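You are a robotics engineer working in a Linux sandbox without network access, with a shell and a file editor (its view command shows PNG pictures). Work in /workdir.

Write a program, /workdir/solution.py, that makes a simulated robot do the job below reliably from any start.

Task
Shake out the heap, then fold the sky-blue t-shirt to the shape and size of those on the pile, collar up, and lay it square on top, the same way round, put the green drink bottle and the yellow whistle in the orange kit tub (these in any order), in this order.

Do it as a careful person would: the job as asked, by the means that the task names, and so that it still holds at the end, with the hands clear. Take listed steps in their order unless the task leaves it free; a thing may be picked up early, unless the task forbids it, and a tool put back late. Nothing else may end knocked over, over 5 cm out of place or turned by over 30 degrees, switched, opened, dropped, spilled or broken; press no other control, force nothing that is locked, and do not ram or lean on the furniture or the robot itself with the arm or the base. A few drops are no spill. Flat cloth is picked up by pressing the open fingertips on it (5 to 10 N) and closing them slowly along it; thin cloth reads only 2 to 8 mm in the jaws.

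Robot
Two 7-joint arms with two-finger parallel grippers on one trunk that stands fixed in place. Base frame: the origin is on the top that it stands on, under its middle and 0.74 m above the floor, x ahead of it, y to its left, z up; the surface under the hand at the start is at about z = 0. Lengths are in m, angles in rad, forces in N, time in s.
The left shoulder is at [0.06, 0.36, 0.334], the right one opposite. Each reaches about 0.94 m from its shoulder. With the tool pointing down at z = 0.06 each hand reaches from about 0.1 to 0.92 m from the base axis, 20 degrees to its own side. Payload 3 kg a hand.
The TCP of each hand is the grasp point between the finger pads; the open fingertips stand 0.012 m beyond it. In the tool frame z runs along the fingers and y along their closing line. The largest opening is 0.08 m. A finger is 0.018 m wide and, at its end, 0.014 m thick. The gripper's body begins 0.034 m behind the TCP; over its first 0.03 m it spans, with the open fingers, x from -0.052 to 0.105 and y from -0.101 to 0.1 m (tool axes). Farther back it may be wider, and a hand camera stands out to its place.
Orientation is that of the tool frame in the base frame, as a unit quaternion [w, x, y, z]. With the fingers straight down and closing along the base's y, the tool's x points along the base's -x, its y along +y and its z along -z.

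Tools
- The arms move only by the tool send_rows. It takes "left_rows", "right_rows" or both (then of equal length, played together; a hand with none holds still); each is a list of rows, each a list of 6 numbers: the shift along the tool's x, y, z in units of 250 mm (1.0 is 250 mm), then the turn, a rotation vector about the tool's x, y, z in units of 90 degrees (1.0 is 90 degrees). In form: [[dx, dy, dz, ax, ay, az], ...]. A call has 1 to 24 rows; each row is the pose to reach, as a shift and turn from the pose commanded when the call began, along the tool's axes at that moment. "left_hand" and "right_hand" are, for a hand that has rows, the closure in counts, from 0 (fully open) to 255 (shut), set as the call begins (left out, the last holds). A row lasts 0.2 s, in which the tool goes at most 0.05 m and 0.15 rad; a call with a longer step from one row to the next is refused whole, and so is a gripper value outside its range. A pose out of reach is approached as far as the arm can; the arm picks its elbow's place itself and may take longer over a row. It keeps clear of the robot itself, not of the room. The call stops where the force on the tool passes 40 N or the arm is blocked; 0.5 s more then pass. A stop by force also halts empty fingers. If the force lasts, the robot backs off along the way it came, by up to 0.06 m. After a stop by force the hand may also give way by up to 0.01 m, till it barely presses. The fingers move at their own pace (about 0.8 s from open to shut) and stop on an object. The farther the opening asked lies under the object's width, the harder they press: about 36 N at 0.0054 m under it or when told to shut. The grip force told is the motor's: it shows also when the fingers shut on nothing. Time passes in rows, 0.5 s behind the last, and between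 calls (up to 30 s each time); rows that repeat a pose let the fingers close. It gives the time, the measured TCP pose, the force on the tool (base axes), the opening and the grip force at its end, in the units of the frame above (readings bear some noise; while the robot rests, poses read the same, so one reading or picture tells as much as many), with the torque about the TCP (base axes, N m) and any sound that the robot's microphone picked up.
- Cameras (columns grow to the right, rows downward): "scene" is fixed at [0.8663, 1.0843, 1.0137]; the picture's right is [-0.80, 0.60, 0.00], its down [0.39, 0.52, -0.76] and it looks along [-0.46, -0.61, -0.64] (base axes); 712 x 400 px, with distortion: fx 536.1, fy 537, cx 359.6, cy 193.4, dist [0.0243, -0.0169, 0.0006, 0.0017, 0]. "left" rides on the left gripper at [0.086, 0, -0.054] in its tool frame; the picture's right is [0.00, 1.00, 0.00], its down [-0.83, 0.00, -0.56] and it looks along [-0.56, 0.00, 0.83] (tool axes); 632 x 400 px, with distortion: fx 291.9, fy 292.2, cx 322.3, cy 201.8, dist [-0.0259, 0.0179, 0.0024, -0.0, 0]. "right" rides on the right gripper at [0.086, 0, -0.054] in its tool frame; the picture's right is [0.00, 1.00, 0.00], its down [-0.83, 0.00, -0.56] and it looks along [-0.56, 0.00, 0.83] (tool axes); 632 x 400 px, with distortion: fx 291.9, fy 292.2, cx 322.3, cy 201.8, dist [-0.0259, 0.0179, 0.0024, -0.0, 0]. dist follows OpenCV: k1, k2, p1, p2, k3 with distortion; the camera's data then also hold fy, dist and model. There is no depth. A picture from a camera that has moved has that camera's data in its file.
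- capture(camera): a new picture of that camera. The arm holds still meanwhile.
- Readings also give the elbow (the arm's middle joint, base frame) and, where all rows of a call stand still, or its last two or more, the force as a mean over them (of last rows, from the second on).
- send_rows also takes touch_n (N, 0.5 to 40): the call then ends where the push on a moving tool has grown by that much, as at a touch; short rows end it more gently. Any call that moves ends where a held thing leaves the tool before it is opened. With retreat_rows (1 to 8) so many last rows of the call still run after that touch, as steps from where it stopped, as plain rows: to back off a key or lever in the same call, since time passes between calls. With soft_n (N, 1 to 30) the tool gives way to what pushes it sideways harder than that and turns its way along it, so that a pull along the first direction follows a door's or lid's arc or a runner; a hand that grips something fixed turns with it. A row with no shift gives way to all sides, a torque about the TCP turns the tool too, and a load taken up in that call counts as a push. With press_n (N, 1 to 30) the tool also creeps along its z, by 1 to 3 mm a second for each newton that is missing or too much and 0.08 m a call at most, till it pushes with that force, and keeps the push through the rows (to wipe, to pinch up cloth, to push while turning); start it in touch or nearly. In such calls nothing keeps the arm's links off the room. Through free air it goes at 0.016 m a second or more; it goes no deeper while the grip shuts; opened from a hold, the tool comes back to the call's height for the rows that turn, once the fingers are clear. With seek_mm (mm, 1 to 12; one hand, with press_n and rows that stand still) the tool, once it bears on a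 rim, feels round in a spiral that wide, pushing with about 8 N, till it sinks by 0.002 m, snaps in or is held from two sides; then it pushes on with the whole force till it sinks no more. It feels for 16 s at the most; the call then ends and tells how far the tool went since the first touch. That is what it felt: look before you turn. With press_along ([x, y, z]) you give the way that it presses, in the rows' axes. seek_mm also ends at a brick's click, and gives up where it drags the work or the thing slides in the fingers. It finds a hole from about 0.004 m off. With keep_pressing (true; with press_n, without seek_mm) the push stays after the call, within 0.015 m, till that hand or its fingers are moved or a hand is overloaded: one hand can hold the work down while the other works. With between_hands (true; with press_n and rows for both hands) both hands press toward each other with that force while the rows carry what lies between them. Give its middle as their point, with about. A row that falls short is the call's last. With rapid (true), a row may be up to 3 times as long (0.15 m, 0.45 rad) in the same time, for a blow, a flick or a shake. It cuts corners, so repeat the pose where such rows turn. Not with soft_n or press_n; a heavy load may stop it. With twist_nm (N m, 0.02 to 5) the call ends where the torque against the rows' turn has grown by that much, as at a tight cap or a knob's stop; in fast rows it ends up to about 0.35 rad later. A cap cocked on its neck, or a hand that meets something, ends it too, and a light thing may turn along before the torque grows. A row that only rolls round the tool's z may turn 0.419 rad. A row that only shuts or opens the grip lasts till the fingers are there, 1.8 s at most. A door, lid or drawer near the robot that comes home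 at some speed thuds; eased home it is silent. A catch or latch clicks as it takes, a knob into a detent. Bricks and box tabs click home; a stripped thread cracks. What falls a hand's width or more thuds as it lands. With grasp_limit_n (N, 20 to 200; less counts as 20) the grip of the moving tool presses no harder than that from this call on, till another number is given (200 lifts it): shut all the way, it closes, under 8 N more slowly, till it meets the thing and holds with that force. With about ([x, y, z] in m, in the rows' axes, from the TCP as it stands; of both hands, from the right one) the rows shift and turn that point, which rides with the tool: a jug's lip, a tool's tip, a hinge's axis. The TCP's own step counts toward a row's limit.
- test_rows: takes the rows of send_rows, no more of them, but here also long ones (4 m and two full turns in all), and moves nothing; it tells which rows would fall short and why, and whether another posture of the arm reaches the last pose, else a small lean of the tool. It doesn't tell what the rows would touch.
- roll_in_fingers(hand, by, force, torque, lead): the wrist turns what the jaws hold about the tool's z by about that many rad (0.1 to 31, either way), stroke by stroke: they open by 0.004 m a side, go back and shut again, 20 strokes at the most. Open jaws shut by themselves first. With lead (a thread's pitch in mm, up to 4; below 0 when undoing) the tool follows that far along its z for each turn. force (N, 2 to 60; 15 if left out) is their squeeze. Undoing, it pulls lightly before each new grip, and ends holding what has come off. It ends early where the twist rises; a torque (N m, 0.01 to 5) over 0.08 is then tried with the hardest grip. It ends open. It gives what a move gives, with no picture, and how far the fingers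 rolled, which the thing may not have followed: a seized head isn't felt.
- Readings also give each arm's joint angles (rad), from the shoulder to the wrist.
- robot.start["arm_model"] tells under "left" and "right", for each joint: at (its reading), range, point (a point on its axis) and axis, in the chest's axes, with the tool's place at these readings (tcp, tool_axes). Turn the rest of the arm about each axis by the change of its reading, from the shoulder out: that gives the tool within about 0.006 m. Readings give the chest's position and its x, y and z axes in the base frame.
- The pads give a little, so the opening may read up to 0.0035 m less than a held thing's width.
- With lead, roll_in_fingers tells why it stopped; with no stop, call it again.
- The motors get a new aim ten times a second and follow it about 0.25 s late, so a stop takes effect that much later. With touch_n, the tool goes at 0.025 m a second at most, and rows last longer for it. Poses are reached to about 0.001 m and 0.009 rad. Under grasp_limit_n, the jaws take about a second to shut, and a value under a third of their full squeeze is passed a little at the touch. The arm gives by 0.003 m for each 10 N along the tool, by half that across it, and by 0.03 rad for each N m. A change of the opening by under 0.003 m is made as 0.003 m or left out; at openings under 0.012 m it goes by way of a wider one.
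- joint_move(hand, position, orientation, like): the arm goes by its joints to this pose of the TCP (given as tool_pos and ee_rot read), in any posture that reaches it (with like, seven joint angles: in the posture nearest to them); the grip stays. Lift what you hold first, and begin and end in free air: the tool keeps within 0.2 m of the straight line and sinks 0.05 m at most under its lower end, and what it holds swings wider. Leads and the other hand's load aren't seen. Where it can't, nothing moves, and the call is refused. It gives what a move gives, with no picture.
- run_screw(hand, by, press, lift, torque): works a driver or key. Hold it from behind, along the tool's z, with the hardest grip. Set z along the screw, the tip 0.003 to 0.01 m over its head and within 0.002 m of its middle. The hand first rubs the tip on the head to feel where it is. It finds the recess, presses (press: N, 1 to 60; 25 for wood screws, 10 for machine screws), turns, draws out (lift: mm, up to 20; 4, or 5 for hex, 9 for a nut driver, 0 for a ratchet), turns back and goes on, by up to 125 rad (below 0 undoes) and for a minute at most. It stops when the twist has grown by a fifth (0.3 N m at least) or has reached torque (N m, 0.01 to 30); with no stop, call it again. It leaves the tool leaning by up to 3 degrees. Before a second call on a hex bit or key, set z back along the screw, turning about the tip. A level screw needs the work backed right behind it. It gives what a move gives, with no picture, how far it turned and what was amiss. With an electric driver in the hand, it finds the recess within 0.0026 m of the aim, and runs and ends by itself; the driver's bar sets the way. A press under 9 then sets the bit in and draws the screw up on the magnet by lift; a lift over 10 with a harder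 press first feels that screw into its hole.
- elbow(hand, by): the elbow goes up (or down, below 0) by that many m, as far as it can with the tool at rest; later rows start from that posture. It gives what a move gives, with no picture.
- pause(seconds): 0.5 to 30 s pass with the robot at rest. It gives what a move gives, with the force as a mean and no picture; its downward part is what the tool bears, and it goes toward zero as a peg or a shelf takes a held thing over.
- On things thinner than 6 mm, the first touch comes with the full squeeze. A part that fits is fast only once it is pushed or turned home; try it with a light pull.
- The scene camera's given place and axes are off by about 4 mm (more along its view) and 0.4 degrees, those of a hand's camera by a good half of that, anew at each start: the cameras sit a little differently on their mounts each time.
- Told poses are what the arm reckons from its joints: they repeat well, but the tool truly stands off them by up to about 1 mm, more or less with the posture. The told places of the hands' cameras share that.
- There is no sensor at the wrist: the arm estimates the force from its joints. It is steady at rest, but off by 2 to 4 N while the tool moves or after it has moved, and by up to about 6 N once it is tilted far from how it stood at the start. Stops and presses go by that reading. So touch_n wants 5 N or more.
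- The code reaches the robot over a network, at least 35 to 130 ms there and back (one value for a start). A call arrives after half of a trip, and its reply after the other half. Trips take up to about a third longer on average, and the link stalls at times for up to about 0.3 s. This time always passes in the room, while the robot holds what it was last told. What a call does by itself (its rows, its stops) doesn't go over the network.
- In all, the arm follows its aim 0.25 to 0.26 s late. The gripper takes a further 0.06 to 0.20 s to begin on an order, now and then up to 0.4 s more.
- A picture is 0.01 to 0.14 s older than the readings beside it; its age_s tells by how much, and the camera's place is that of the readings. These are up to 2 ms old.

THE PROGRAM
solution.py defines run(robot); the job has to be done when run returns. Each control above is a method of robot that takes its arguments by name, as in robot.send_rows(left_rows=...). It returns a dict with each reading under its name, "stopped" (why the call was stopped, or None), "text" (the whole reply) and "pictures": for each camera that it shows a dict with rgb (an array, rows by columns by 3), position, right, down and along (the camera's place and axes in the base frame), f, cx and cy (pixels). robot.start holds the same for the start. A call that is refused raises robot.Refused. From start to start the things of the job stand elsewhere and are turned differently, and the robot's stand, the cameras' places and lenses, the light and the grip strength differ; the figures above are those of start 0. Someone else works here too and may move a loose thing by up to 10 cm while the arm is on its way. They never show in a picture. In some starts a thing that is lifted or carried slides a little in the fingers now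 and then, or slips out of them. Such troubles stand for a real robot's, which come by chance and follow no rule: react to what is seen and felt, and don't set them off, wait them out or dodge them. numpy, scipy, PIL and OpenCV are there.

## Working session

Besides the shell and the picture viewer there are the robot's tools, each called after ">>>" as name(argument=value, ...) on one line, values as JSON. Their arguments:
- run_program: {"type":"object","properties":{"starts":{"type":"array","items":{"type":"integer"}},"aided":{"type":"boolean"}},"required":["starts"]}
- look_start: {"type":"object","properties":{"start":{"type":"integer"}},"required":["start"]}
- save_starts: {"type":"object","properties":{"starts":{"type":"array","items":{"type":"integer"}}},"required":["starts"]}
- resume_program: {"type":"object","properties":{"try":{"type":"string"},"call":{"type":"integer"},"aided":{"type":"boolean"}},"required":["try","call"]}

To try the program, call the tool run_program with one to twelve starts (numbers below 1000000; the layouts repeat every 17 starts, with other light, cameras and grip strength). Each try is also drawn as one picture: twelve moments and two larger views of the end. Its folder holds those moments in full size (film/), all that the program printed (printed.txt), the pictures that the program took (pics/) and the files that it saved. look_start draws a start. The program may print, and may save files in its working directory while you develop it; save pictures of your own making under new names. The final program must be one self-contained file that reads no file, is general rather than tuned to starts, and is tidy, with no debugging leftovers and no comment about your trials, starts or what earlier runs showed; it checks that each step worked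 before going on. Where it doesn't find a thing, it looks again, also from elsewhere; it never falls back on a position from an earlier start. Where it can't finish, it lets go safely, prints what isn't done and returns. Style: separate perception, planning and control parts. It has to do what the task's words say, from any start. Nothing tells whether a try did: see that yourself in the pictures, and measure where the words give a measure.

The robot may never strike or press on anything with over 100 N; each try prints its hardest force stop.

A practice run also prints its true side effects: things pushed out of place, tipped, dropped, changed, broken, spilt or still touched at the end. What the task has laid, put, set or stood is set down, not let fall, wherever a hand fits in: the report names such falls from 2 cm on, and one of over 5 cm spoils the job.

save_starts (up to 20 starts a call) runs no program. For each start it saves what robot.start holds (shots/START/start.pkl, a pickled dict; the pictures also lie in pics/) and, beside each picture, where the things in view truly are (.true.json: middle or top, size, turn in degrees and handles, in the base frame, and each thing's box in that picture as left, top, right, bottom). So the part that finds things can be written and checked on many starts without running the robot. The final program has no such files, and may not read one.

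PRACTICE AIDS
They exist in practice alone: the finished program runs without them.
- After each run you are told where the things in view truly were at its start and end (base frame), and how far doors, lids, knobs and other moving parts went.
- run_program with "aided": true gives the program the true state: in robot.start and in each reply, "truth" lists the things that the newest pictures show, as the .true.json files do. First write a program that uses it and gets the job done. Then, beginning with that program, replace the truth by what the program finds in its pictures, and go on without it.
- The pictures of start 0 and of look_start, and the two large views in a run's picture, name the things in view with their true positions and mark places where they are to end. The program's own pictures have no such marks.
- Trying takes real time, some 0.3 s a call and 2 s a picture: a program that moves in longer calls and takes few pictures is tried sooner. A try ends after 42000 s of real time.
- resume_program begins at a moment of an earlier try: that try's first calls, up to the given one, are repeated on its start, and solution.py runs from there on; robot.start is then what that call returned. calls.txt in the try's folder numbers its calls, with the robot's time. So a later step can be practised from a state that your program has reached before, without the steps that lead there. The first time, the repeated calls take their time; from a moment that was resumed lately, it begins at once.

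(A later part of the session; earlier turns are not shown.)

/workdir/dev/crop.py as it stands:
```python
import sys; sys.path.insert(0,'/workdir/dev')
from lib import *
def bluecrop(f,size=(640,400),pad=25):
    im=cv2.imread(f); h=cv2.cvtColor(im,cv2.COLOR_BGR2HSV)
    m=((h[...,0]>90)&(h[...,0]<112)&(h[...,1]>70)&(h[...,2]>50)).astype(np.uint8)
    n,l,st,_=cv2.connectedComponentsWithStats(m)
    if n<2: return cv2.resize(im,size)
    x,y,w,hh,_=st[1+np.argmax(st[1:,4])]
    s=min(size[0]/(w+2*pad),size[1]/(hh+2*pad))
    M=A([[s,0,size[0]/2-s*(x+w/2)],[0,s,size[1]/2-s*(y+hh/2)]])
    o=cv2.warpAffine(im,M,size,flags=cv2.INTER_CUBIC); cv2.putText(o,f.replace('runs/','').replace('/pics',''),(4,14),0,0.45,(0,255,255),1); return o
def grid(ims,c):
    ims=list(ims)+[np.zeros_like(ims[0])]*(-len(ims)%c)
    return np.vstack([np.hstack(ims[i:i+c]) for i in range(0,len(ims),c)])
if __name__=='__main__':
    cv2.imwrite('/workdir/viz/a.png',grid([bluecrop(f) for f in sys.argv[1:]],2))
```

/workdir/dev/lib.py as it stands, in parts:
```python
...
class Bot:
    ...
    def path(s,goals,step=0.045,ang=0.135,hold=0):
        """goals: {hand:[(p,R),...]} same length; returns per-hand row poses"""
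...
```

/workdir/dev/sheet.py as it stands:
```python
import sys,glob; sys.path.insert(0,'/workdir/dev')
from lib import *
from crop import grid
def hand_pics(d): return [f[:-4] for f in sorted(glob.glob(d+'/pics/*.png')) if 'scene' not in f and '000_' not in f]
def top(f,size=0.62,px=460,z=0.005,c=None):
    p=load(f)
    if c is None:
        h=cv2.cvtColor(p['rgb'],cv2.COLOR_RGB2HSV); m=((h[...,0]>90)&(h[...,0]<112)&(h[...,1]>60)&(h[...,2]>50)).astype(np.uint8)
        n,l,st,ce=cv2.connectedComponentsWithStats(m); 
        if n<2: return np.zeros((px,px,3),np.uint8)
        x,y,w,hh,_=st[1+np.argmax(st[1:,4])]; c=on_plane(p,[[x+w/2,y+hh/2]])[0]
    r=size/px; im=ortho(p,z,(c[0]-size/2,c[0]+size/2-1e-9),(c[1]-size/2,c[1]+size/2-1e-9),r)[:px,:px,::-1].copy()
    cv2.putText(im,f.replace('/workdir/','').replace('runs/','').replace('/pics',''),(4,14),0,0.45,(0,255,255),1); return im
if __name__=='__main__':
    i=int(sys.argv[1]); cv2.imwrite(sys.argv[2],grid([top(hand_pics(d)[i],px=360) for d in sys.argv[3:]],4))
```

View /workdir/viz/b.png

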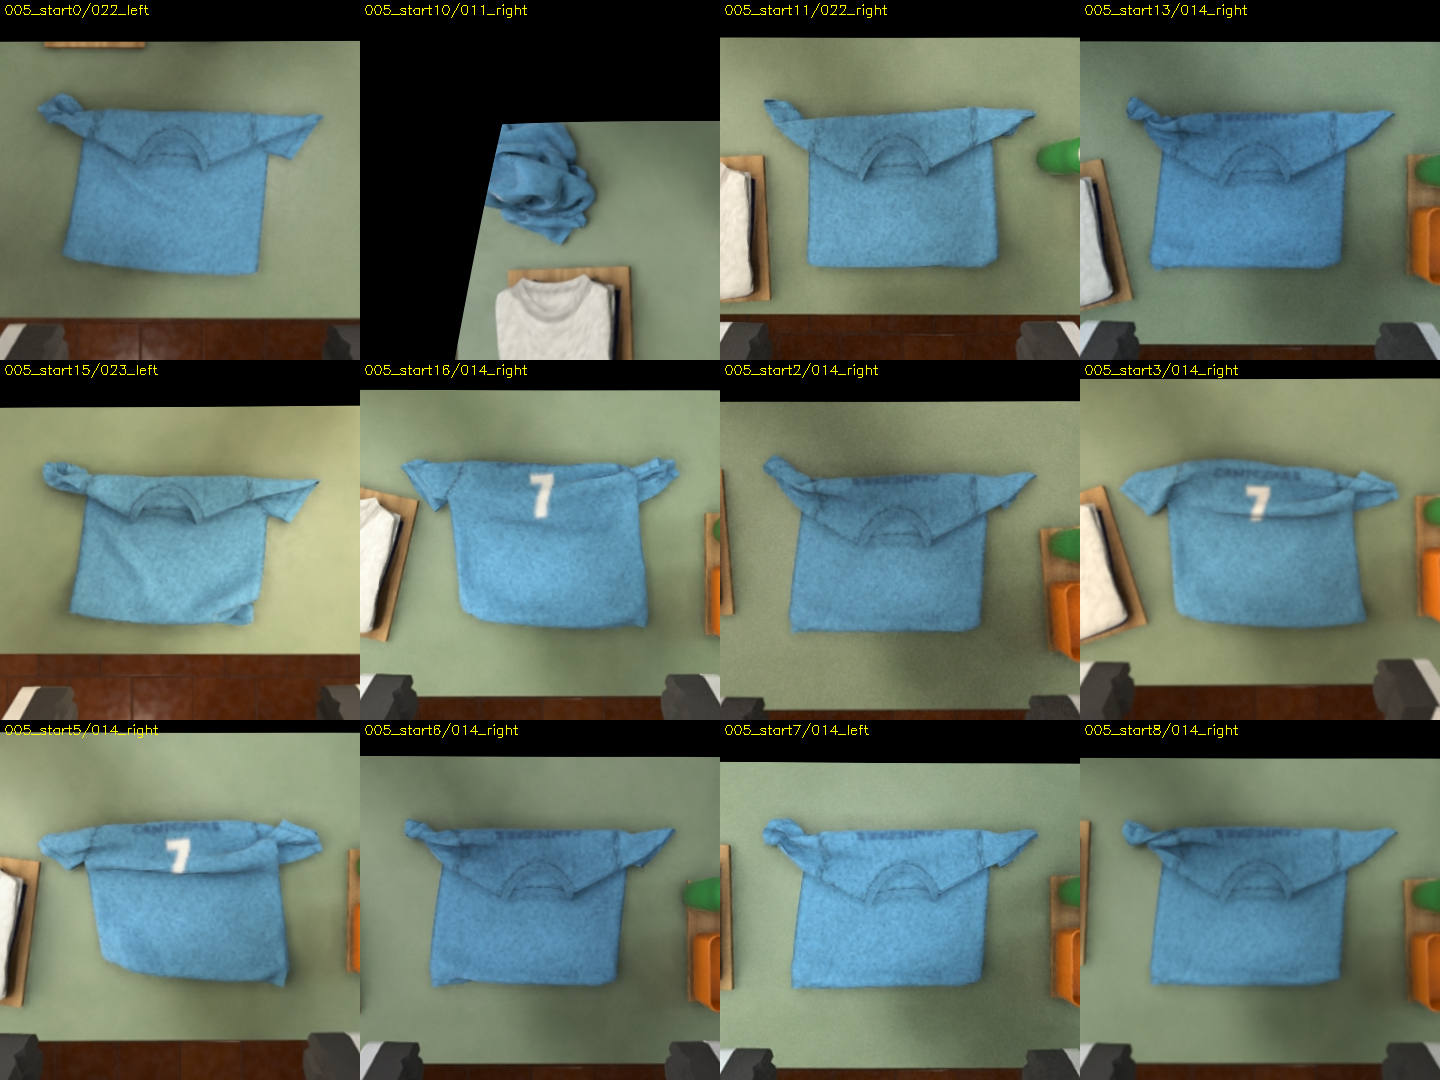

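View /workdir/viz/a.png

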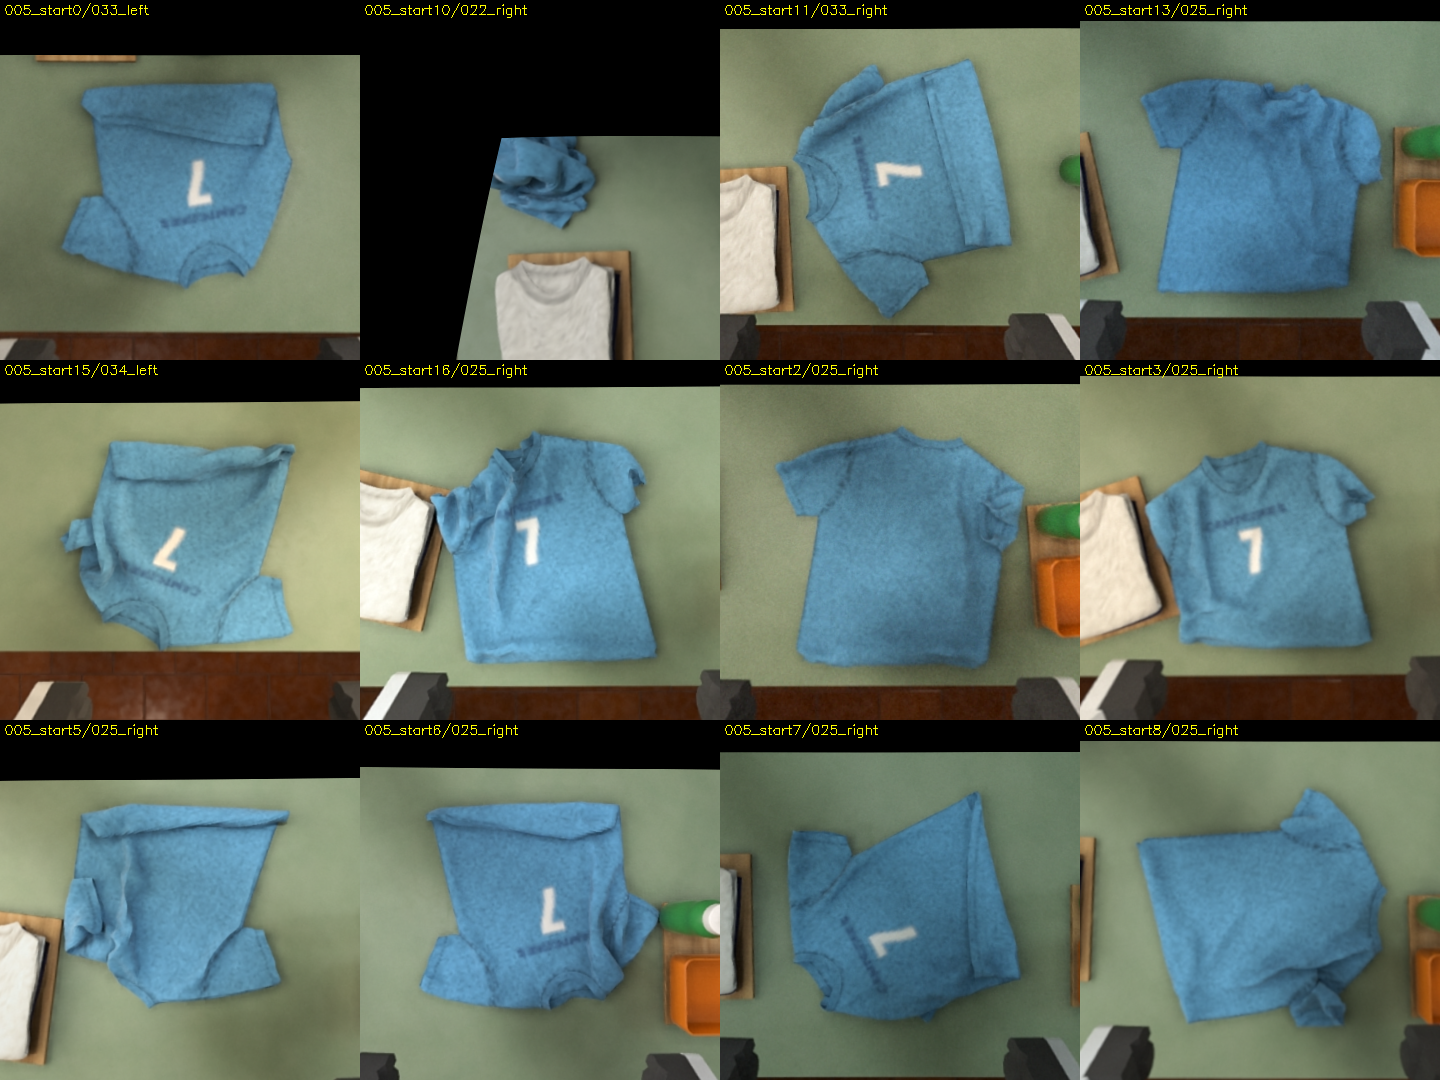

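```bash
cd /workdir; cat runs/005_start2/calls.txt | tr '\n' ';'; echo; for s in 2 7 16; do grep -A1 "lift \|look first\|lift2" runs/005_start$s/log.txt | grep h0; echo; done; cat > /tmp/v.py <<'EOF'
import sys; sys.path.insert(0,'/workdir/dev')
from sheet import *
ims=[top('runs/005_start2/pics/025_right',0.56,700),top('runs/005_start3/pics/025_right',0.56,700)]
cv2.imwrite('viz/a.png',np.hstack(ims))
EOF
python3 /tmp/v.py
```

```text
1 1.4 s send_rows;2 1.4 s capture;3 1.5 s capture;4 1.6 s capture;5 4.8 s send_rows;6 6.3 s send_rows;7 9.8 s send_rows;8 9.8 s capture;9 12.6 s send_rows;10 15.3 s send_rows;11 17.7 s send_rows;12 17.8 s capture;13 17.9 s capture;14 20.6 s send_rows;15 22.7 s send_rows;16 25.2 s send_rows;17 25.3 s capture;18 28.3 s send_rows;19 30.5 s send_rows;20 33.4 s send_rows;21 33.5 s capture;22 33.5 s capture;
         h0 [0.555, 0.038, 0.074] h1 [0.554, -0.263, 0.098] s2 [0.58, -0.316, 0.371] s3 [0.578, 0.136, 0.375] n [0.586, -0.09, 0.267] open 0.17 top 0.386
         h0 [0.582, 0.024, 0.002] h1 [0.614, -0.267, 0.002] s2 [0.331, -0.3, 0.003] s3 [0.345, 0.125, 0.012] n [0.461, -0.092, 0.006] open 0.63 top 0.035
         h0 [0.336, 0.062, 0.48] h1 [0.334, -0.228, 0.483] s2 [0.287, -0.243, 0.167] s3 [0.231, 0.075, 0.247] n [0.269, -0.007, 0.132] open 0.23 top 0.501

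         h0 [0.624, 0.173, 0.086] h1 [0.588, -0.115, 0.109] s2 [0.579, -0.17, 0.371] s3 [0.579, 0.289, 0.374] n [0.582, 0.068, 0.276] open 0.13 top 0.39
         h0 [0.568, 0.172, 0.002] h1 [0.607, -0.122, 0.003] s2 [0.35, -0.16, 0.011] s3 [0.341, 0.277, 0.008] n [0.452, 0.067, 0.006] open 0.64 top 0.029
         h0 [0.647, -0.109, 0.418] h1 [0.341, -0.159, 0.486] s2 [0.362, -0.175, 0.162] s3 [0.718, -0.088, 0.247] n [0.581, -0.099, 0.13] open 0.13 top 0.495

         h0 [0.55, -0.165, 0.069] h1 [0.538, 0.12, 0.105] s2 [0.58, 0.177, 0.353] s3 [0.572, -0.284, 0.35] n [0.561, -0.053, 0.269] open 0.15 top 0.385
         h0 [0.576, -0.146, 0.01] h1 [0.625, 0.127, 0.002] s2 [0.361, 0.166, 0.001] s3 [0.358, -0.276, 0.001] n [0.445, -0.058, 0.003] open 0.66 top 0.03
         h0 [0.337, -0.203, 0.479] h1 [0.332, 0.088, 0.481] s2 [0.39, 0.02, 0.153] s3 [0.338, -0.276, 0.213] n [0.398, -0.164, 0.131] open 0.17 top 0.495
```

View /workdir/viz/a.png

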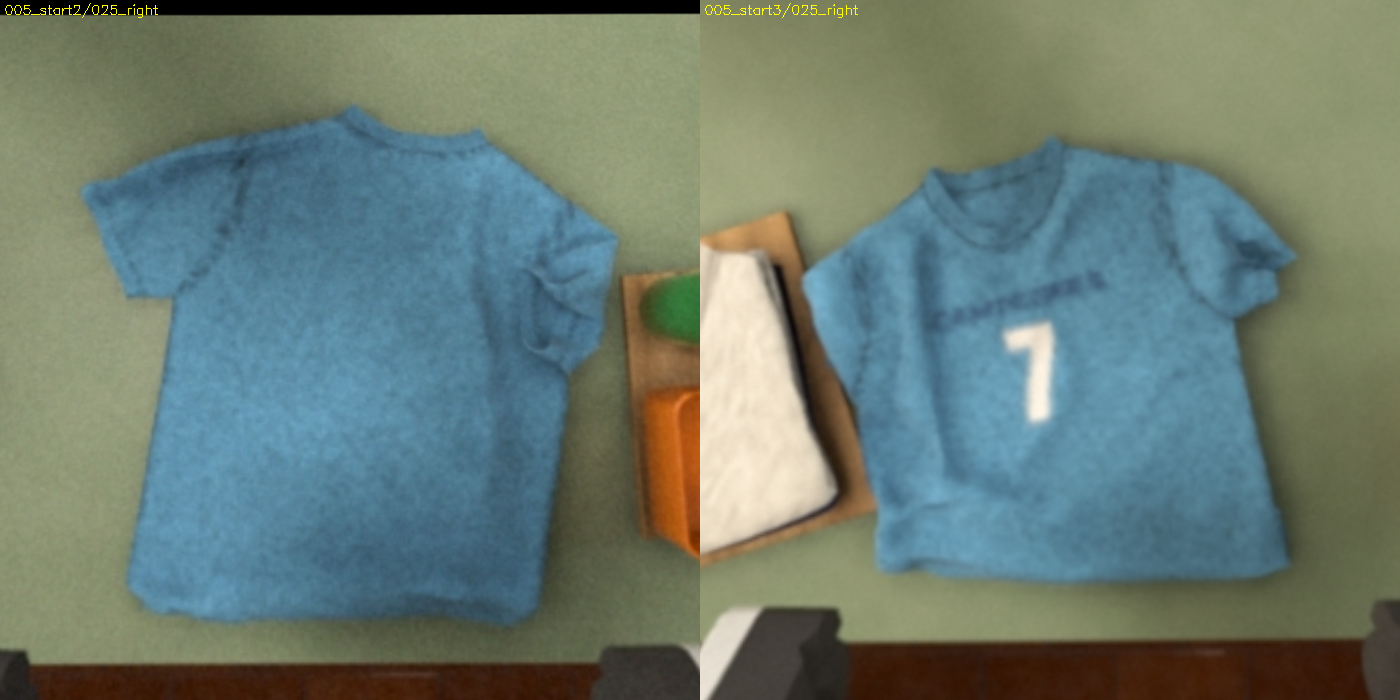

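```bash
cd /workdir; ls; ls dev runs; cat dev/lib.py
```

```text
dev
pics
runs
shots
solution.py
start0
viz
dev:
__pycache__
crop.py
heaps.py
kin.py
lib.py
mock.py
mock_a.py
sheet.py
tables.py

runs:
002_start2
003_start16
003_start2
004_start101
004_start118
004_start135
004_start152
004_start16
004_start169
004_start186
004_start203
004_start33
004_start50
004_start67
004_start84
005_start0
005_start10
005_start11
005_start13
005_start15
005_start16
005_start2
005_start3
005_start5
005_start6
005_start7
005_start8
import time, json, pickle
import numpy as np, cv2
from scipy.spatial.transform import Rotation as Rot, Slerp
A=np.array
def unit(v):
    v=np.asarray(v,float); return v/np.linalg.norm(v)
def frame(z,y):
    z=unit(z); y=np.asarray(y,float); y=unit(y-z*(y@z))
    return np.column_stack([np.cross(y,z),y,z])
def down(yaw=0.,pitch=0.):
    """fingers down; yaw about vertical; pitch>0 tips the fingers toward the heading"""
    return Rot.from_euler('ZY',[yaw,-pitch]).as_matrix()@np.diag([-1.,1,-1])
def gapc(g): return int(round(np.clip(255*(1-g/0.08),0,255)))
class Bot:
    def __init__(s,robot):
        s.r=robot; s.last=robot.start; s.t0=time.time(); s.n=0; s.truth=robot.start.get('truth')
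        if 'left_tool_pos' not in s.last:
            s.last=robot.pause(seconds=0.5)
    def pose(s,h):
        q=s.last[h+'_ee_rot']
        return A(s.last[h+'_tool_pos'],float),Rot.from_quat([q[1],q[2],q[3],q[0]]).as_matrix()
    def note(s,r,tag=''):
        s.n+=1
        if 'left_tool_pos' in r: s.last=r
        if r.get('truth'): s.truth=r['truth']
        l=s.last
        print(f"[{s.n}] {tag} t={l['t']} real={time.time()-s.t0:.0f} stop={r.get('stopped')} L={l['left_tool_pos']} F={l['left_force']} g={l['left_finger_gap']} R={l['right_tool_pos']} F={l['right_force']} g={l['right_finger_gap']}",flush=True)
        extra=[x for x in r['text'].split('\n') if not x.startswith(('left_','right_','chest','t:','left joints','right joints','taken'))]
        if extra: print('     ',extra,flush=True)
    def shirt(s):
        for t in s.truth or []:
            if t['name'].startswith('sky'): return t
    def rows(s,h,poses):
        p0,R0=s.pose(h)
        return [list(R0.T@(A(p)-p0)/0.25)+list(Rot.from_matrix(R0.T@R).as_rotvec()/(np.pi/2)) for p,R in poses]
    def play(s,left=None,right=None,lg=None,rg=None,tag='',**kw):
        n=len(left if left is not None else right)
        for i in range(0,n,24):
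            a=dict(kw)
            if left is not None:
                a['left_rows']=s.rows('left',left[i:i+24])
                if lg is not None: a['left_hand']=gapc(lg)
            if right is not None:
                a['right_rows']=s.rows('right',right[i:i+24])
                if rg is not None: a['right_hand']=gapc(rg)
            r=s.r.send_rows(**a); s.note(r,tag)
            if r['stopped']: break
        return r
    def path(s,goals,step=0.045,ang=0.135,hold=0):
        """goals: {hand:[(p,R),...]} same length; returns per-hand row poses"""
        out={h:[] for h in goals}; cur={h:s.pose(h) for h in goals}
        for k in range(len(next(iter(goals.values())))):
            n=1; nxt={}
            for h in goals:
                p,R=goals[h][k]; p=cur[h][0] if p is None else A(p,float); R=cur[h][1] if R is None else R
                nxt[h]=(p,R)
                n=max(n,int(np.ceil(np.linalg.norm(p-cur[h][0])/step)),int(np.ceil(Rot.from_matrix(cur[h][1].T@R).magnitude()/ang)))
            for h in goals:
                rv=Rot.from_matrix(cur[h][1].T@nxt[h][1]).as_rotvec()
                for i in range(1,n+1):
                    out[h].append((cur[h][0]+(nxt[h][0]-cur[h][0])*i/n,cur[h][1]@Rot.from_rotvec(rv*i/n).as_matrix()))
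            cur=nxt
        for h in goals: out[h]+= [cur[h]]*hold
        return out
    def go(s,left=None,right=None,step=0.045,ang=0.135,hold=0,**kw):
        g={h:(v if isinstance(v,list) else [v]) for h,v in (('left',left),('right',right)) if v is not None}
        if kw.get('rapid') and step==0.045: step=0.1; ang=0.3
        return s.play(**s.path(g,step,ang,hold),**kw)
    def one(s,h,goal,g=None,**kw):
        return s.go(**{h:goal,h[0]+'g':g},**kw)
    def grip(s,h,g,n=1,**kw):
        a={h+'_rows':[[0]*6]*n,h+'_hand':gapc(g)}
        r=s.r.send_rows(**a,**kw); s.note(r,'grip'); return r
    def cap(s,c):
        r=s.r.capture(camera=c); s.note(r,'cap '+c); 
        sh=s.shirt()
        if sh: print('      shirt',sh)
        return r['pictures'][c]
def cam_K(p): return A([[p['f'],0,p['cx']],[0,p.get('fy',p['f']),p['cy']],[0,0,1.]])
def cam_R(p):
    M=A([p['right'],p['down'],p['along']],float); u,_,vt=np.linalg.svd(M); return u@vt
def project(p,X):
    X=np.asarray(X,float); sh=X.shape[:-1]
    c=(X.reshape(-1,3)-A(p['position']))@cam_R(p).T
    z=np.maximum(c[:,2],1e-3); x=c[:,0]/z; y=c[:,1]/z
    k1,k2,p1,p2,k3=p['dist']; r2=np.minimum(x*x+y*y,2.5); d=1+k1*r2+k2*r2*r2+k3*r2**3
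    u=(x*d+2*p1*x*y+p2*(r2+2*x*x))*p['f']+p['cx']; v=(y*d+p1*(r2+2*y*y)+2*p2*x*y)*p['fy']+p['cy']
    uv=np.stack([u,v],1); uv[c[:,2]<0.01]=-1e4
    return uv.reshape(sh+(2,))
def rays(p,uv):
    n=cv2.undistortPoints(np.asarray(uv,float).reshape(-1,1,2),cam_K(p),A(p['dist'],float)).reshape(-1,2)
    return np.column_stack([n,np.ones(len(n))])@cam_R(p)
def on_plane(p,uv,z=0.):
    d=rays(p,uv); o=A(p['position']); return o+d*((z-o[2])/d[:,2])[:,None]
def ortho(p,z=0.,x=(-0.15,0.85),y=(-0.8,0.9),res=0.002):
    xs=np.arange(x[0],x[1],res); ys=np.arange(y[0],y[1],res)
    G=np.stack(np.meshgrid(xs,ys,indexing='ij')+(np.full((len(xs),len(ys)),z),),-1)
    uv=project(p,G).astype(np.float32)
    return cv2.remap(p['rgb'],uv[...,0],uv[...,1],cv2.INTER_LINEAR)
def load(path):
    p=json.load(open(path+'.json')); p['rgb']=cv2.imread(path+'.png')[:,:,::-1].copy(); return p
import os,re
def start_no(): return int(re.search(r'start(\d+)',os.getcwd()).group(1))
def short(sh):
    return 'h0 %s h1 %s s2 %s s3 %s n %s open %s top %s'%(*sh['own_corners'],sh['neck'],sh['lies_open'],sh['top_z'])
_note=Bot.note
def note2(s,r,tag=''):
    _note(s,r,tag)
    if s.shirt() and not tag.startswith('cap'): print('        ',short(s.shirt()),flush=True)
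Bot.note=note2
def cap2(s,c):
    r=s.r.capture(camera=c); print('   cap',c,'real=%.0f'%(time.time()-s.t0),flush=True)
    if r.get('truth'): s.truth=r['truth']
    return r['pictures'][c]
Bot.cap=cap2
TILT=np.arctan2(0.56,0.83)
def eye(pos,yaw=0.,lean=0.):
    """TCP pose that puts the hand camera at pos, looking down (lean: toward the heading)"""
    R=down(yaw,lean-TILT); return A(pos)-R@A([0.086,0,-0.054]),R
def logged(f):
    def run(robot):
        import sys,traceback
        out=sys.stdout; sys.stdout=open('log.txt','w',buffering=1)
        try: f(robot); msg='ok'
        except Exception: traceback.print_exc(file=sys.stdout); msg=traceback.format_exc()[-200:]
        sys.stdout=out; print(msg)
    return run
def ang(v): return np.arctan2(v[1],v[0])
def dirv(a): return A([np.cos(a),np.sin(a),0.])
SH={'left':A([0.06,0.36,0]),'right':A([0.06,-0.36,0])}
def fit_yaw(h,p,yaw):
    """unwrapped yaw inside the wrist's range at p"""
    az=ang(A(p)-SH[h]); mid=az+(0.83 if h=='right' else -0.83)
    return mid+(yaw-mid+np.pi)%(2*np.pi)-np.pi
def yaw_of(b,h):
    p,R=b.pose(h); return fit_yaw(h,p,ang(R[:,1])-np.pi/2)
def ypath(b,goals,step=0.045,ang_=0.135):
    """goals {hand:[(p,yaw,pitch[,step]),...]}: yaw is interpolated as a number (no wrap)"""
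    cur={}
    for h in goals:
        p,R=b.pose(h); y=yaw_of(b,h); cur[h]=np.r_[p,y,np.arctan2(R[:,2]@dirv(y),-R[2,2])]
    out={h:[] for h in goals}
    for k in range(len(next(iter(goals.values())))):
        nxt={};n=1
        for h in goals:
            g=goals[h][k]; st=g[3] if len(g)>3 else step
            nxt[h]=np.r_[cur[h][:3] if g[0] is None else g[0],cur[h][3] if g[1] is None else g[1],g[2]]
            d=nxt[h]-cur[h]; n=max(n,int(np.ceil(np.linalg.norm(d[:3])/st-1e-6)),int(np.ceil(np.hypot(d[3],d[4])/ang_)))
        for h in goals:
            for i in range(1,n+1):
                v=cur[h]+(nxt[h]-cur[h])*i/n; out[h].append((v[:3],down(v[3],v[4])))
        cur=nxt
    return out
def ygo(b,goals,fast=False,step=None,**kw):
    if fast: kw['rapid']=True
    return b.play(**ypath(b,goals,step or (0.09 if fast else 0.045),0.3 if fast else 0.135),**kw)
def still(b,hs,n,g,tag='',dz=0,**kw):
    a={}
    for h in hs:
        a[h+'_rows']=[[0.0004*((i+1)%2),0,dz/0.25,0,0,0] for i in range(n)]
        if g is not None: a[h+'_hand']=gapc(g)
    r=b.r.send_rows(**a,**kw); b.note(r,tag); return r
def up(p,z): return A([p[0],p[1],z])
def eye_goal(pos,yaw=0.,lean=0.17):
    p,R=eye(pos,yaw,lean); return (p,yaw,lean-TILT)
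def leaned(h,p,yaw,pitch):
    R=down(yaw,pitch); v=A(p)-SH[h]; v[2]=0; u=unit(v); ax=np.cross(u,[0,0,1.])
    def state(t):
        Q=Rot.from_rotvec(ax*t).as_matrix()@R; f=A(p)-Q[:,2]*0.207-SH[h]-[0,0,0.334]
        a=unit(f-Q[:,2]*(f@Q[:,2])); w=f-a*0.088
        return Q,np.linalg.norm(w)
    Q,d=state(0); t=0
    while d>0.695 and t<0.9: t+=0.01; Q,d=state(t)
    while d<0.23 and t>-0.6 and p[2]<0.36: t-=0.01; Q,d=state(t)
    return Q
def ypath(b,goals,step=0.045,ang_=0.135):
    if not hasattr(b,'att'): b.att={}
    cur={}
    for h in goals:
        p,R=b.pose(h); y=yaw_of(b,h); cur[h]=np.r_[p,y,np.arctan2(R[:,2]@dirv(y),-R[2,2])]
        if h in b.att and Rot.from_matrix(R.T@leaned(h,p,*b.att[h])).magnitude()<0.05: cur[h][3:]=b.att[h]
    out={h:[] for h in goals}; prev={h:b.pose(h) for h in goals}
    for k in range(len(next(iter(goals.values())))):
        nxt={};n=1
        for h in goals:
            g=goals[h][k]; st=g[3] if len(g)>3 else step
            nxt[h]=np.r_[cur[h][:3] if g[0] is None else g[0],cur[h][3] if g[1] is None else g[1],g[2]]
            d=nxt[h]-cur[h]; n=max(n,int(np.ceil(np.linalg.norm(d[:3])/st-1e-6)),int(np.ceil(np.hypot(d[3],d[4])/ang_)))
        for i in range(1,n+1):
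            P={}
            for h in goals:
                v=cur[h]+(nxt[h]-cur[h])*i/n; P[h]=(v[:3],leaned(h,v[:3],v[3],v[4]))
            rv={h:Rot.from_matrix(prev[h][1].T@P[h][1]).as_rotvec() for h in goals}
            m=max(1,int(np.ceil(max(np.linalg.norm(x) for x in rv.values())/(ang_*1.08))))
            for h in goals:
                out[h]+=[(prev[h][0]+(P[h][0]-prev[h][0])*j/m,prev[h][1]@Rot.from_rotvec(rv[h]*j/m).as_matrix()) for j in range(1,m+1)]
            prev=P
        cur=nxt
    for h in goals: b.att[h]=cur[h][3:]
    return out
```

```bash
cd /workdir; cat solution.py; cat dev/kin.py; cat dev/sheet.py; cat dev/mock.py
```

```text
import sys; sys.path.insert(0,'/workdir/dev')
from lib import *
PLAN={3:('same',.045,.05),5:('flip',.045,.05),7:('rot+',.045,.04),8:('rot-',.045,.05),13:('same',.10,.04),16:('same',.045,.03),
      2:('same',.07,.05),6:('flip',.10,.04),0:('flip',.07,.05),11:('rot+',.07,.05),10:('rot-',.10,.04),15:('flip',.045,.04)}
@logged
def run(robot):
    b=Bot(robot); k=start_no()%17; how,speed,hemgap=PLAN[k]; print(k,how,speed,hemgap)
    H=('left','right')
    ygo(b,{'left':[eye_goal([0.33,0.36,0.62])],'right':[eye_goal([0.33,-0.3,0.62])]},fast=True,tag='survey')
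    b.cap('left'); b.cap('right'); b.cap('scene')
    def key(i): return A(b.shirt()['own_corners'][i])
    def pinch(P,Y,gap,zs=0.17):
        ygo(b,{h:[(up(P[h],zs),Y[h],0,0.09),(up(P[h],0.06),Y[h],0,0.06),(up(P[h],0.025),Y[h],0,0.04),(up(P[h],0.014),Y[h],0),(up(P[h],0.012),Y[h],0)] for h in P},fast=True,tag='down',**{h[0]+'g':gap for h in P})
        still(b,P,5,0,'close',dz=0.002)
    def look(c,name):
        h='left' if c[1]>0 else 'right'; o='right' if h=='left' else 'left'
        ygo(b,{h:[(up(b.pose(h)[0],0.12),None,0),eye_goal([c[0]-0.02,c[1],0.52])],o:[(up(b.pose(o)[0],0.12),None,0),(A([0.36,SH[o][1]*1.2,0.32]),0.,0)]},fast=True,tag='look '+name,lg=0.08,rg=0.08)
        b.cap(h); b.cap('scene')
    def sleeve_points():
        a=ang(key(2)-A(b.shirt()['centre']))-np.radians(117); Q=Rot.from_euler('z',a)
        return key(2)+Q.apply([-0.012,-0.004,0]),key(3)+Q.apply([-0.005,-0.012,0])
    c=A(b.shirt()['centre']); cy=c[1]; dx=0
    S=sleeve_points()
    if abs(cy)>0.3:
        h='left' if cy>0 else 'right'; sg=np.sign(cy)
        p=max(S,key=lambda q:q[0]) if k in (0,11,15) else min(S,key=lambda q:abs(q[1]))
        if k==10: p=max(S,key=lambda q:q[0])
        y=fit_yaw(h,p,ang(c-p)); az=ang(p-SH[h])
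        if abs(y-az)>np.pi/2: y-=np.sign(y-az)*np.pi
        cy=0.05 if sg>0 else -0.06; dx=0.05 if sg>0 else 0
        pinch({h:p},{h:y},0.05)
        mid=A([0.47,0.35,0.03]) if sg>0 else A([0.33,-0.27,0.03])
        zz={0:0.03,15:0.2,11:0.03,10:0.2}[k]
        ygo(b,{h:[(up(p,0.04),None,0),(up(mid,zz+0.03),None,0),(A([0.42+2*dx,cy-sg*0.12,0.03]),None,0)]},tag='drag')
        still(b,[h],3,0.05,'open'); look([0.42,cy],'dragged')
        S=(key(2),key(3))
    P=dict(zip(H,sorted(S,key=lambda q:-q[1])))
    Y={h:fit_yaw(h,P[h],ang(P[o]-P[h])) for h,o in (H,H[::-1])}
    pinch(P,Y,0.05)
    def pair(c,a,d,z,*st):
        return {'left':(A([c[0],c[1],z])+dirv(a)*d/2,a-np.pi,0,*st),'right':(A([c[0],c[1],z])-dirv(a)*d/2,a,0,*st)}
    def both(ws,**kw): return ygo(b,{h:[w[h] for w in ws] for h in H},**kw)
    q=np.pi/2; m=(P['left']+P['right'])/2; a0=ang(P['left']-P['right']); d0=np.linalg.norm(P['left']-P['right'])
    both([pair(m,a0,d0+0.03,0.15),pair([0.5+dx,cy],q,0.40,0.38),pair([0.58+dx,cy],q,0.47,0.42),pair([0.58+dx,cy],q,0.47,0.5),pair([0.58+dx,cy],q,0.47,0.40),pair([0.58+dx,cy],q,0.47,0.48),pair([0.58+dx,cy],q,0.47,0.38)],fast=True,step=0.1,tag='lift')
    b.cap('scene')
    both([pair([0.62+dx,cy],q,0.47,0.31),pair([0.40+dx,cy],q,0.46,0.06),pair([0.35+dx,cy],q,0.44,0.025)],fast=True,step=0.06,tag='lay1')
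    still(b,H,3,0.05,'open'); look([0.48+dx,cy],'first')
    h0,h1=key(0),key(1); n=A(b.shirt()['neck'])
    if np.linalg.norm(h0-h1)<0.2: return
    Pl,Pr=sorted((h0,h1),key=lambda q:-q[1]); a0=ang(Pl-Pr); inn=dirv(a0+q); inn*=np.sign(inn@(n-h0))
    P={'left':Pl+inn*(hemgap/2-0.008)-dirv(a0)*0.004,'right':Pr+inn*(hemgap/2-0.008)+dirv(a0)*0.004}
    pinch(P,{'left':a0-np.pi,'right':a0},hemgap)
    m=(P['left']+P['right'])/2; d=max(np.linalg.norm(P['left']-P['right']),0.285)
    a,u,e={'same':(q,A([1,0.]),A([0.68,cy])),'flip':(q,A([-1,0.]),A([0.27+dx*1.4,cy])),
           'rot+':(0.25,A([-np.sin(.25),np.cos(.25)]),A([0.40,cy+0.12])),'rot-':(0.25,-A([-np.sin(.25),np.cos(.25)]),A([0.47,cy-0.16]))}[how]
    s0=e-u*0.40
    both([pair(m,a0,d,0.1),pair([0.46,cy],q,d,0.46),pair([0.46,cy],q,d,0.56),pair([0.46,cy],q,d,0.47),pair(s0*0.7+0.3*A([0.46,cy]),a,d,0.50)],fast=True,step=0.1,tag='lift2')
    b.cap('scene')
    both([pair(s0,a,d,0.42),pair(e-u*0.05,a,d,0.06),pair(e,a,d-0.005,0.022,0.04)],fast=True,step=speed,tag='lay2')
    still(b,H,3,hemgap+0.01,'open'); look(e-u*0.19,'second')
import pickle, numpy as np
from scipy.spatial.transform import Rotation as Rot
A=np.array
def rod(a,t):
    K=A([[0,-a[2],a[1]],[a[2],0,-a[0]],[-a[1],a[0],0]]); return np.eye(3)+np.sin(t)*K+(1-np.cos(t))*K@K
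class Kin:
    def __init__(s,m,chest=(0,0,0.334)):
        s.at=A(m['at']); s.lo,s.hi=A(m['range']).T; s.pt=A(m['point'])+chest; s.ax=A(m['axis']); s.ax/=np.linalg.norm(s.ax,axis=1)[:,None]
        s.tcp=A(m['tcp'])+chest; u,_,v=np.linalg.svd(A(m['tool_axes']).T); s.R0=u@v
    def fk(s,q):
        R=np.eye(3); t=np.zeros(3); P=[];W=[]
        for i in range(7):
            P.append(R@s.pt[i]+t); W.append(R@s.ax[i])
            Q=rod(s.ax[i],q[i]-s.at[i]); t=t+R@(s.pt[i]-Q@s.pt[i]); R=R@Q
        return R@s.tcp+t,R@s.R0,A(P),A(W)
    def ik(s,p,R,q,it=60):
        q=A(q,float); mid=(s.lo+s.hi)/2; half=(s.hi-s.lo)/2
        for k in range(it):
            x,Q,P,W=s.fk(q); e=np.r_[p-x,0.3*Rot.from_matrix(R@Q.T).as_rotvec()]
            if np.linalg.norm(e)<3e-4 and k>3: break
            J=np.vstack([np.cross(W,x-P).T,0.3*W.T])
            free=np.ones(7)
            for _ in range(2):
                Jf=J*free; Ji=Jf.T@np.linalg.inv(Jf@Jf.T+1e-4*np.eye(6))
                u=(q-mid)/half; g=-0.3*u**7; g[2]-=0.05*q[2]
                dq=Ji@e+(np.eye(7)-Ji@Jf)@(g*free)*(k<10)
                free=free*~(((q>=s.hi-1e-6)&(dq>0))|((q<=s.lo+1e-6)&(dq<0)))
            dq*=min(1,0.3/np.abs(dq).max()+1e-9) if np.abs(dq).max()>0 else 1
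            q=np.clip(q+dq,s.lo,s.hi)
        x,Q,_,_=s.fk(q)
        return q,np.linalg.norm(p-x),Rot.from_matrix(R@Q.T).magnitude()
def kins(s=0):
    d=pickle.load(open(f'/workdir/shots/{s}/start.pkl','rb'))
    return {h:Kin(d['arm_model'][h]) for h in ('left','right')}
if __name__=='__main__':
    import sys; sys.path.insert(0,'/workdir/dev')
    from lib import down
    K=kins(0)['right']
    for pitch in (-0.6,-0.3,0,0.3,0.6,0.9):
        out=[]
        for z in (0.012,0.07,0.15,0.3,0.45,0.55,0.65):
            ok=[]
            for rs in (np.arange(0.5,1.0,0.01),np.arange(0.5,0.05,-0.01)):
                q=A([0,0.2,0,2.0,0,0.8,0.]); last=None
                for r in rs:
                    q,e,a=K.ik(A([0.06+r,-0.36,z]),down(0,pitch),q)
                    if e>0.002 or a>0.01: break
                    last=r
                ok.append(last)
            out.append('z%.2f:%s-%s'%(z,*['%.2f'%x if x else '--' for x in ok[::-1]]))
        print(pitch,' '.join(out))
import sys,glob; sys.path.insert(0,'/workdir/dev')
from lib import *
from crop import grid
def hand_pics(d): return [f[:-4] for f in sorted(glob.glob(d+'/pics/*.png')) if 'scene' not in f and '000_' not in f]
def top(f,size=0.62,px=460,z=0.005,c=None):
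    p=load(f)
    if c is None:
        h=cv2.cvtColor(p['rgb'],cv2.COLOR_RGB2HSV); m=((h[...,0]>90)&(h[...,0]<112)&(h[...,1]>60)&(h[...,2]>50)).astype(np.uint8)
        n,l,st,ce=cv2.connectedComponentsWithStats(m); 
        if n<2: return np.zeros((px,px,3),np.uint8)
        x,y,w,hh,_=st[1+np.argmax(st[1:,4])]; c=on_plane(p,[[x+w/2,y+hh/2]])[0]
    r=size/px; im=ortho(p,z,(c[0]-size/2,c[0]+size/2-1e-9),(c[1]-size/2,c[1]+size/2-1e-9),r)[:px,:px,::-1].copy()
    cv2.putText(im,f.replace('/workdir/','').replace('runs/','').replace('/pics',''),(4,14),0,0.45,(0,255,255),1); return im
if __name__=='__main__':
    i=int(sys.argv[1]); cv2.imwrite(sys.argv[2],grid([top(hand_pics(d)[i],px=360) for d in sys.argv[3:]],4))
"""Kinematic stand-in for the robot: checks step sizes and reach only."""
import sys,os,pickle,json; sys.path.insert(0,'/workdir/dev')
from lib import *
from kin import Kin
class Refused(Exception): pass
class Mock:
    Refused=Refused
    def __init__(s,k):
        s.start=pickle.load(open(f'/workdir/shots/{k}/start.pkl','rb')); s.truth=json.load(open(f'/workdir/shots/{k}/pics/000_scene.true.json'))['things']
        s.start['truth']=s.truth; s.t=0; s.K={h:Kin(s.start['arm_model'][h]) for h in ('left','right')}; s.q={h:s.K[h].at.copy() for h in s.K}
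        s.P={h:s.K[h].fk(s.q[h])[:2] for h in s.K}; s.bad=[]; s.n=0
    def reply(s):
        r={'stopped':None,'text':'','t':round(s.t,1),'truth':s.truth,'pictures':s.start['pictures']}
        for h in s.K:
            q=Rot.from_matrix(s.P[h][1]).as_quat(); r.update({h+'_tool_pos':list(np.round(s.P[h][0],4).tolist()),h+'_ee_rot':[q[3],*q[:3]],h+'_force':[0,0,0],h+'_finger_gap':0.004})
        return r
    def send_rows(s,rapid=False,**kw):
        s.n+=1
        for h in s.K:
            rows=kw.get(h+'_rows')
            if rows is None: continue
            assert 1<=len(rows)<=24
            p0,R0=s.P[h]; n=len(rows)
            for i,r in enumerate(rows):
                p=p0+R0@A(r[:3])*0.25; R=R0@Rot.from_rotvec(A(r[3:])*np.pi/2).as_matrix(); f=3 if rapid else 1
                assert np.linalg.norm(p-s.P[h][0])<=0.05*f and Rot.from_matrix(R.T@s.P[h][1]).magnitude()<=0.15*f,(s.n,h,i)
                s.q[h],e,a=s.K[h].ik(p,R,s.q[h]); s.P[h]=(p,R)
                rad=np.linalg.norm((p-SH[h])[:2])
                if e>0.002 or a>0.02: s.bad.append((s.n,h,i,np.round(p,2).tolist(),round(e,3),round(a,2),round(rad,2)))
        s.t+=0.2*n+0.6
        return s.reply()
    def capture(s,camera): return s.reply()
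    def pause(s,seconds): s.t+=seconds; return s.reply()
```

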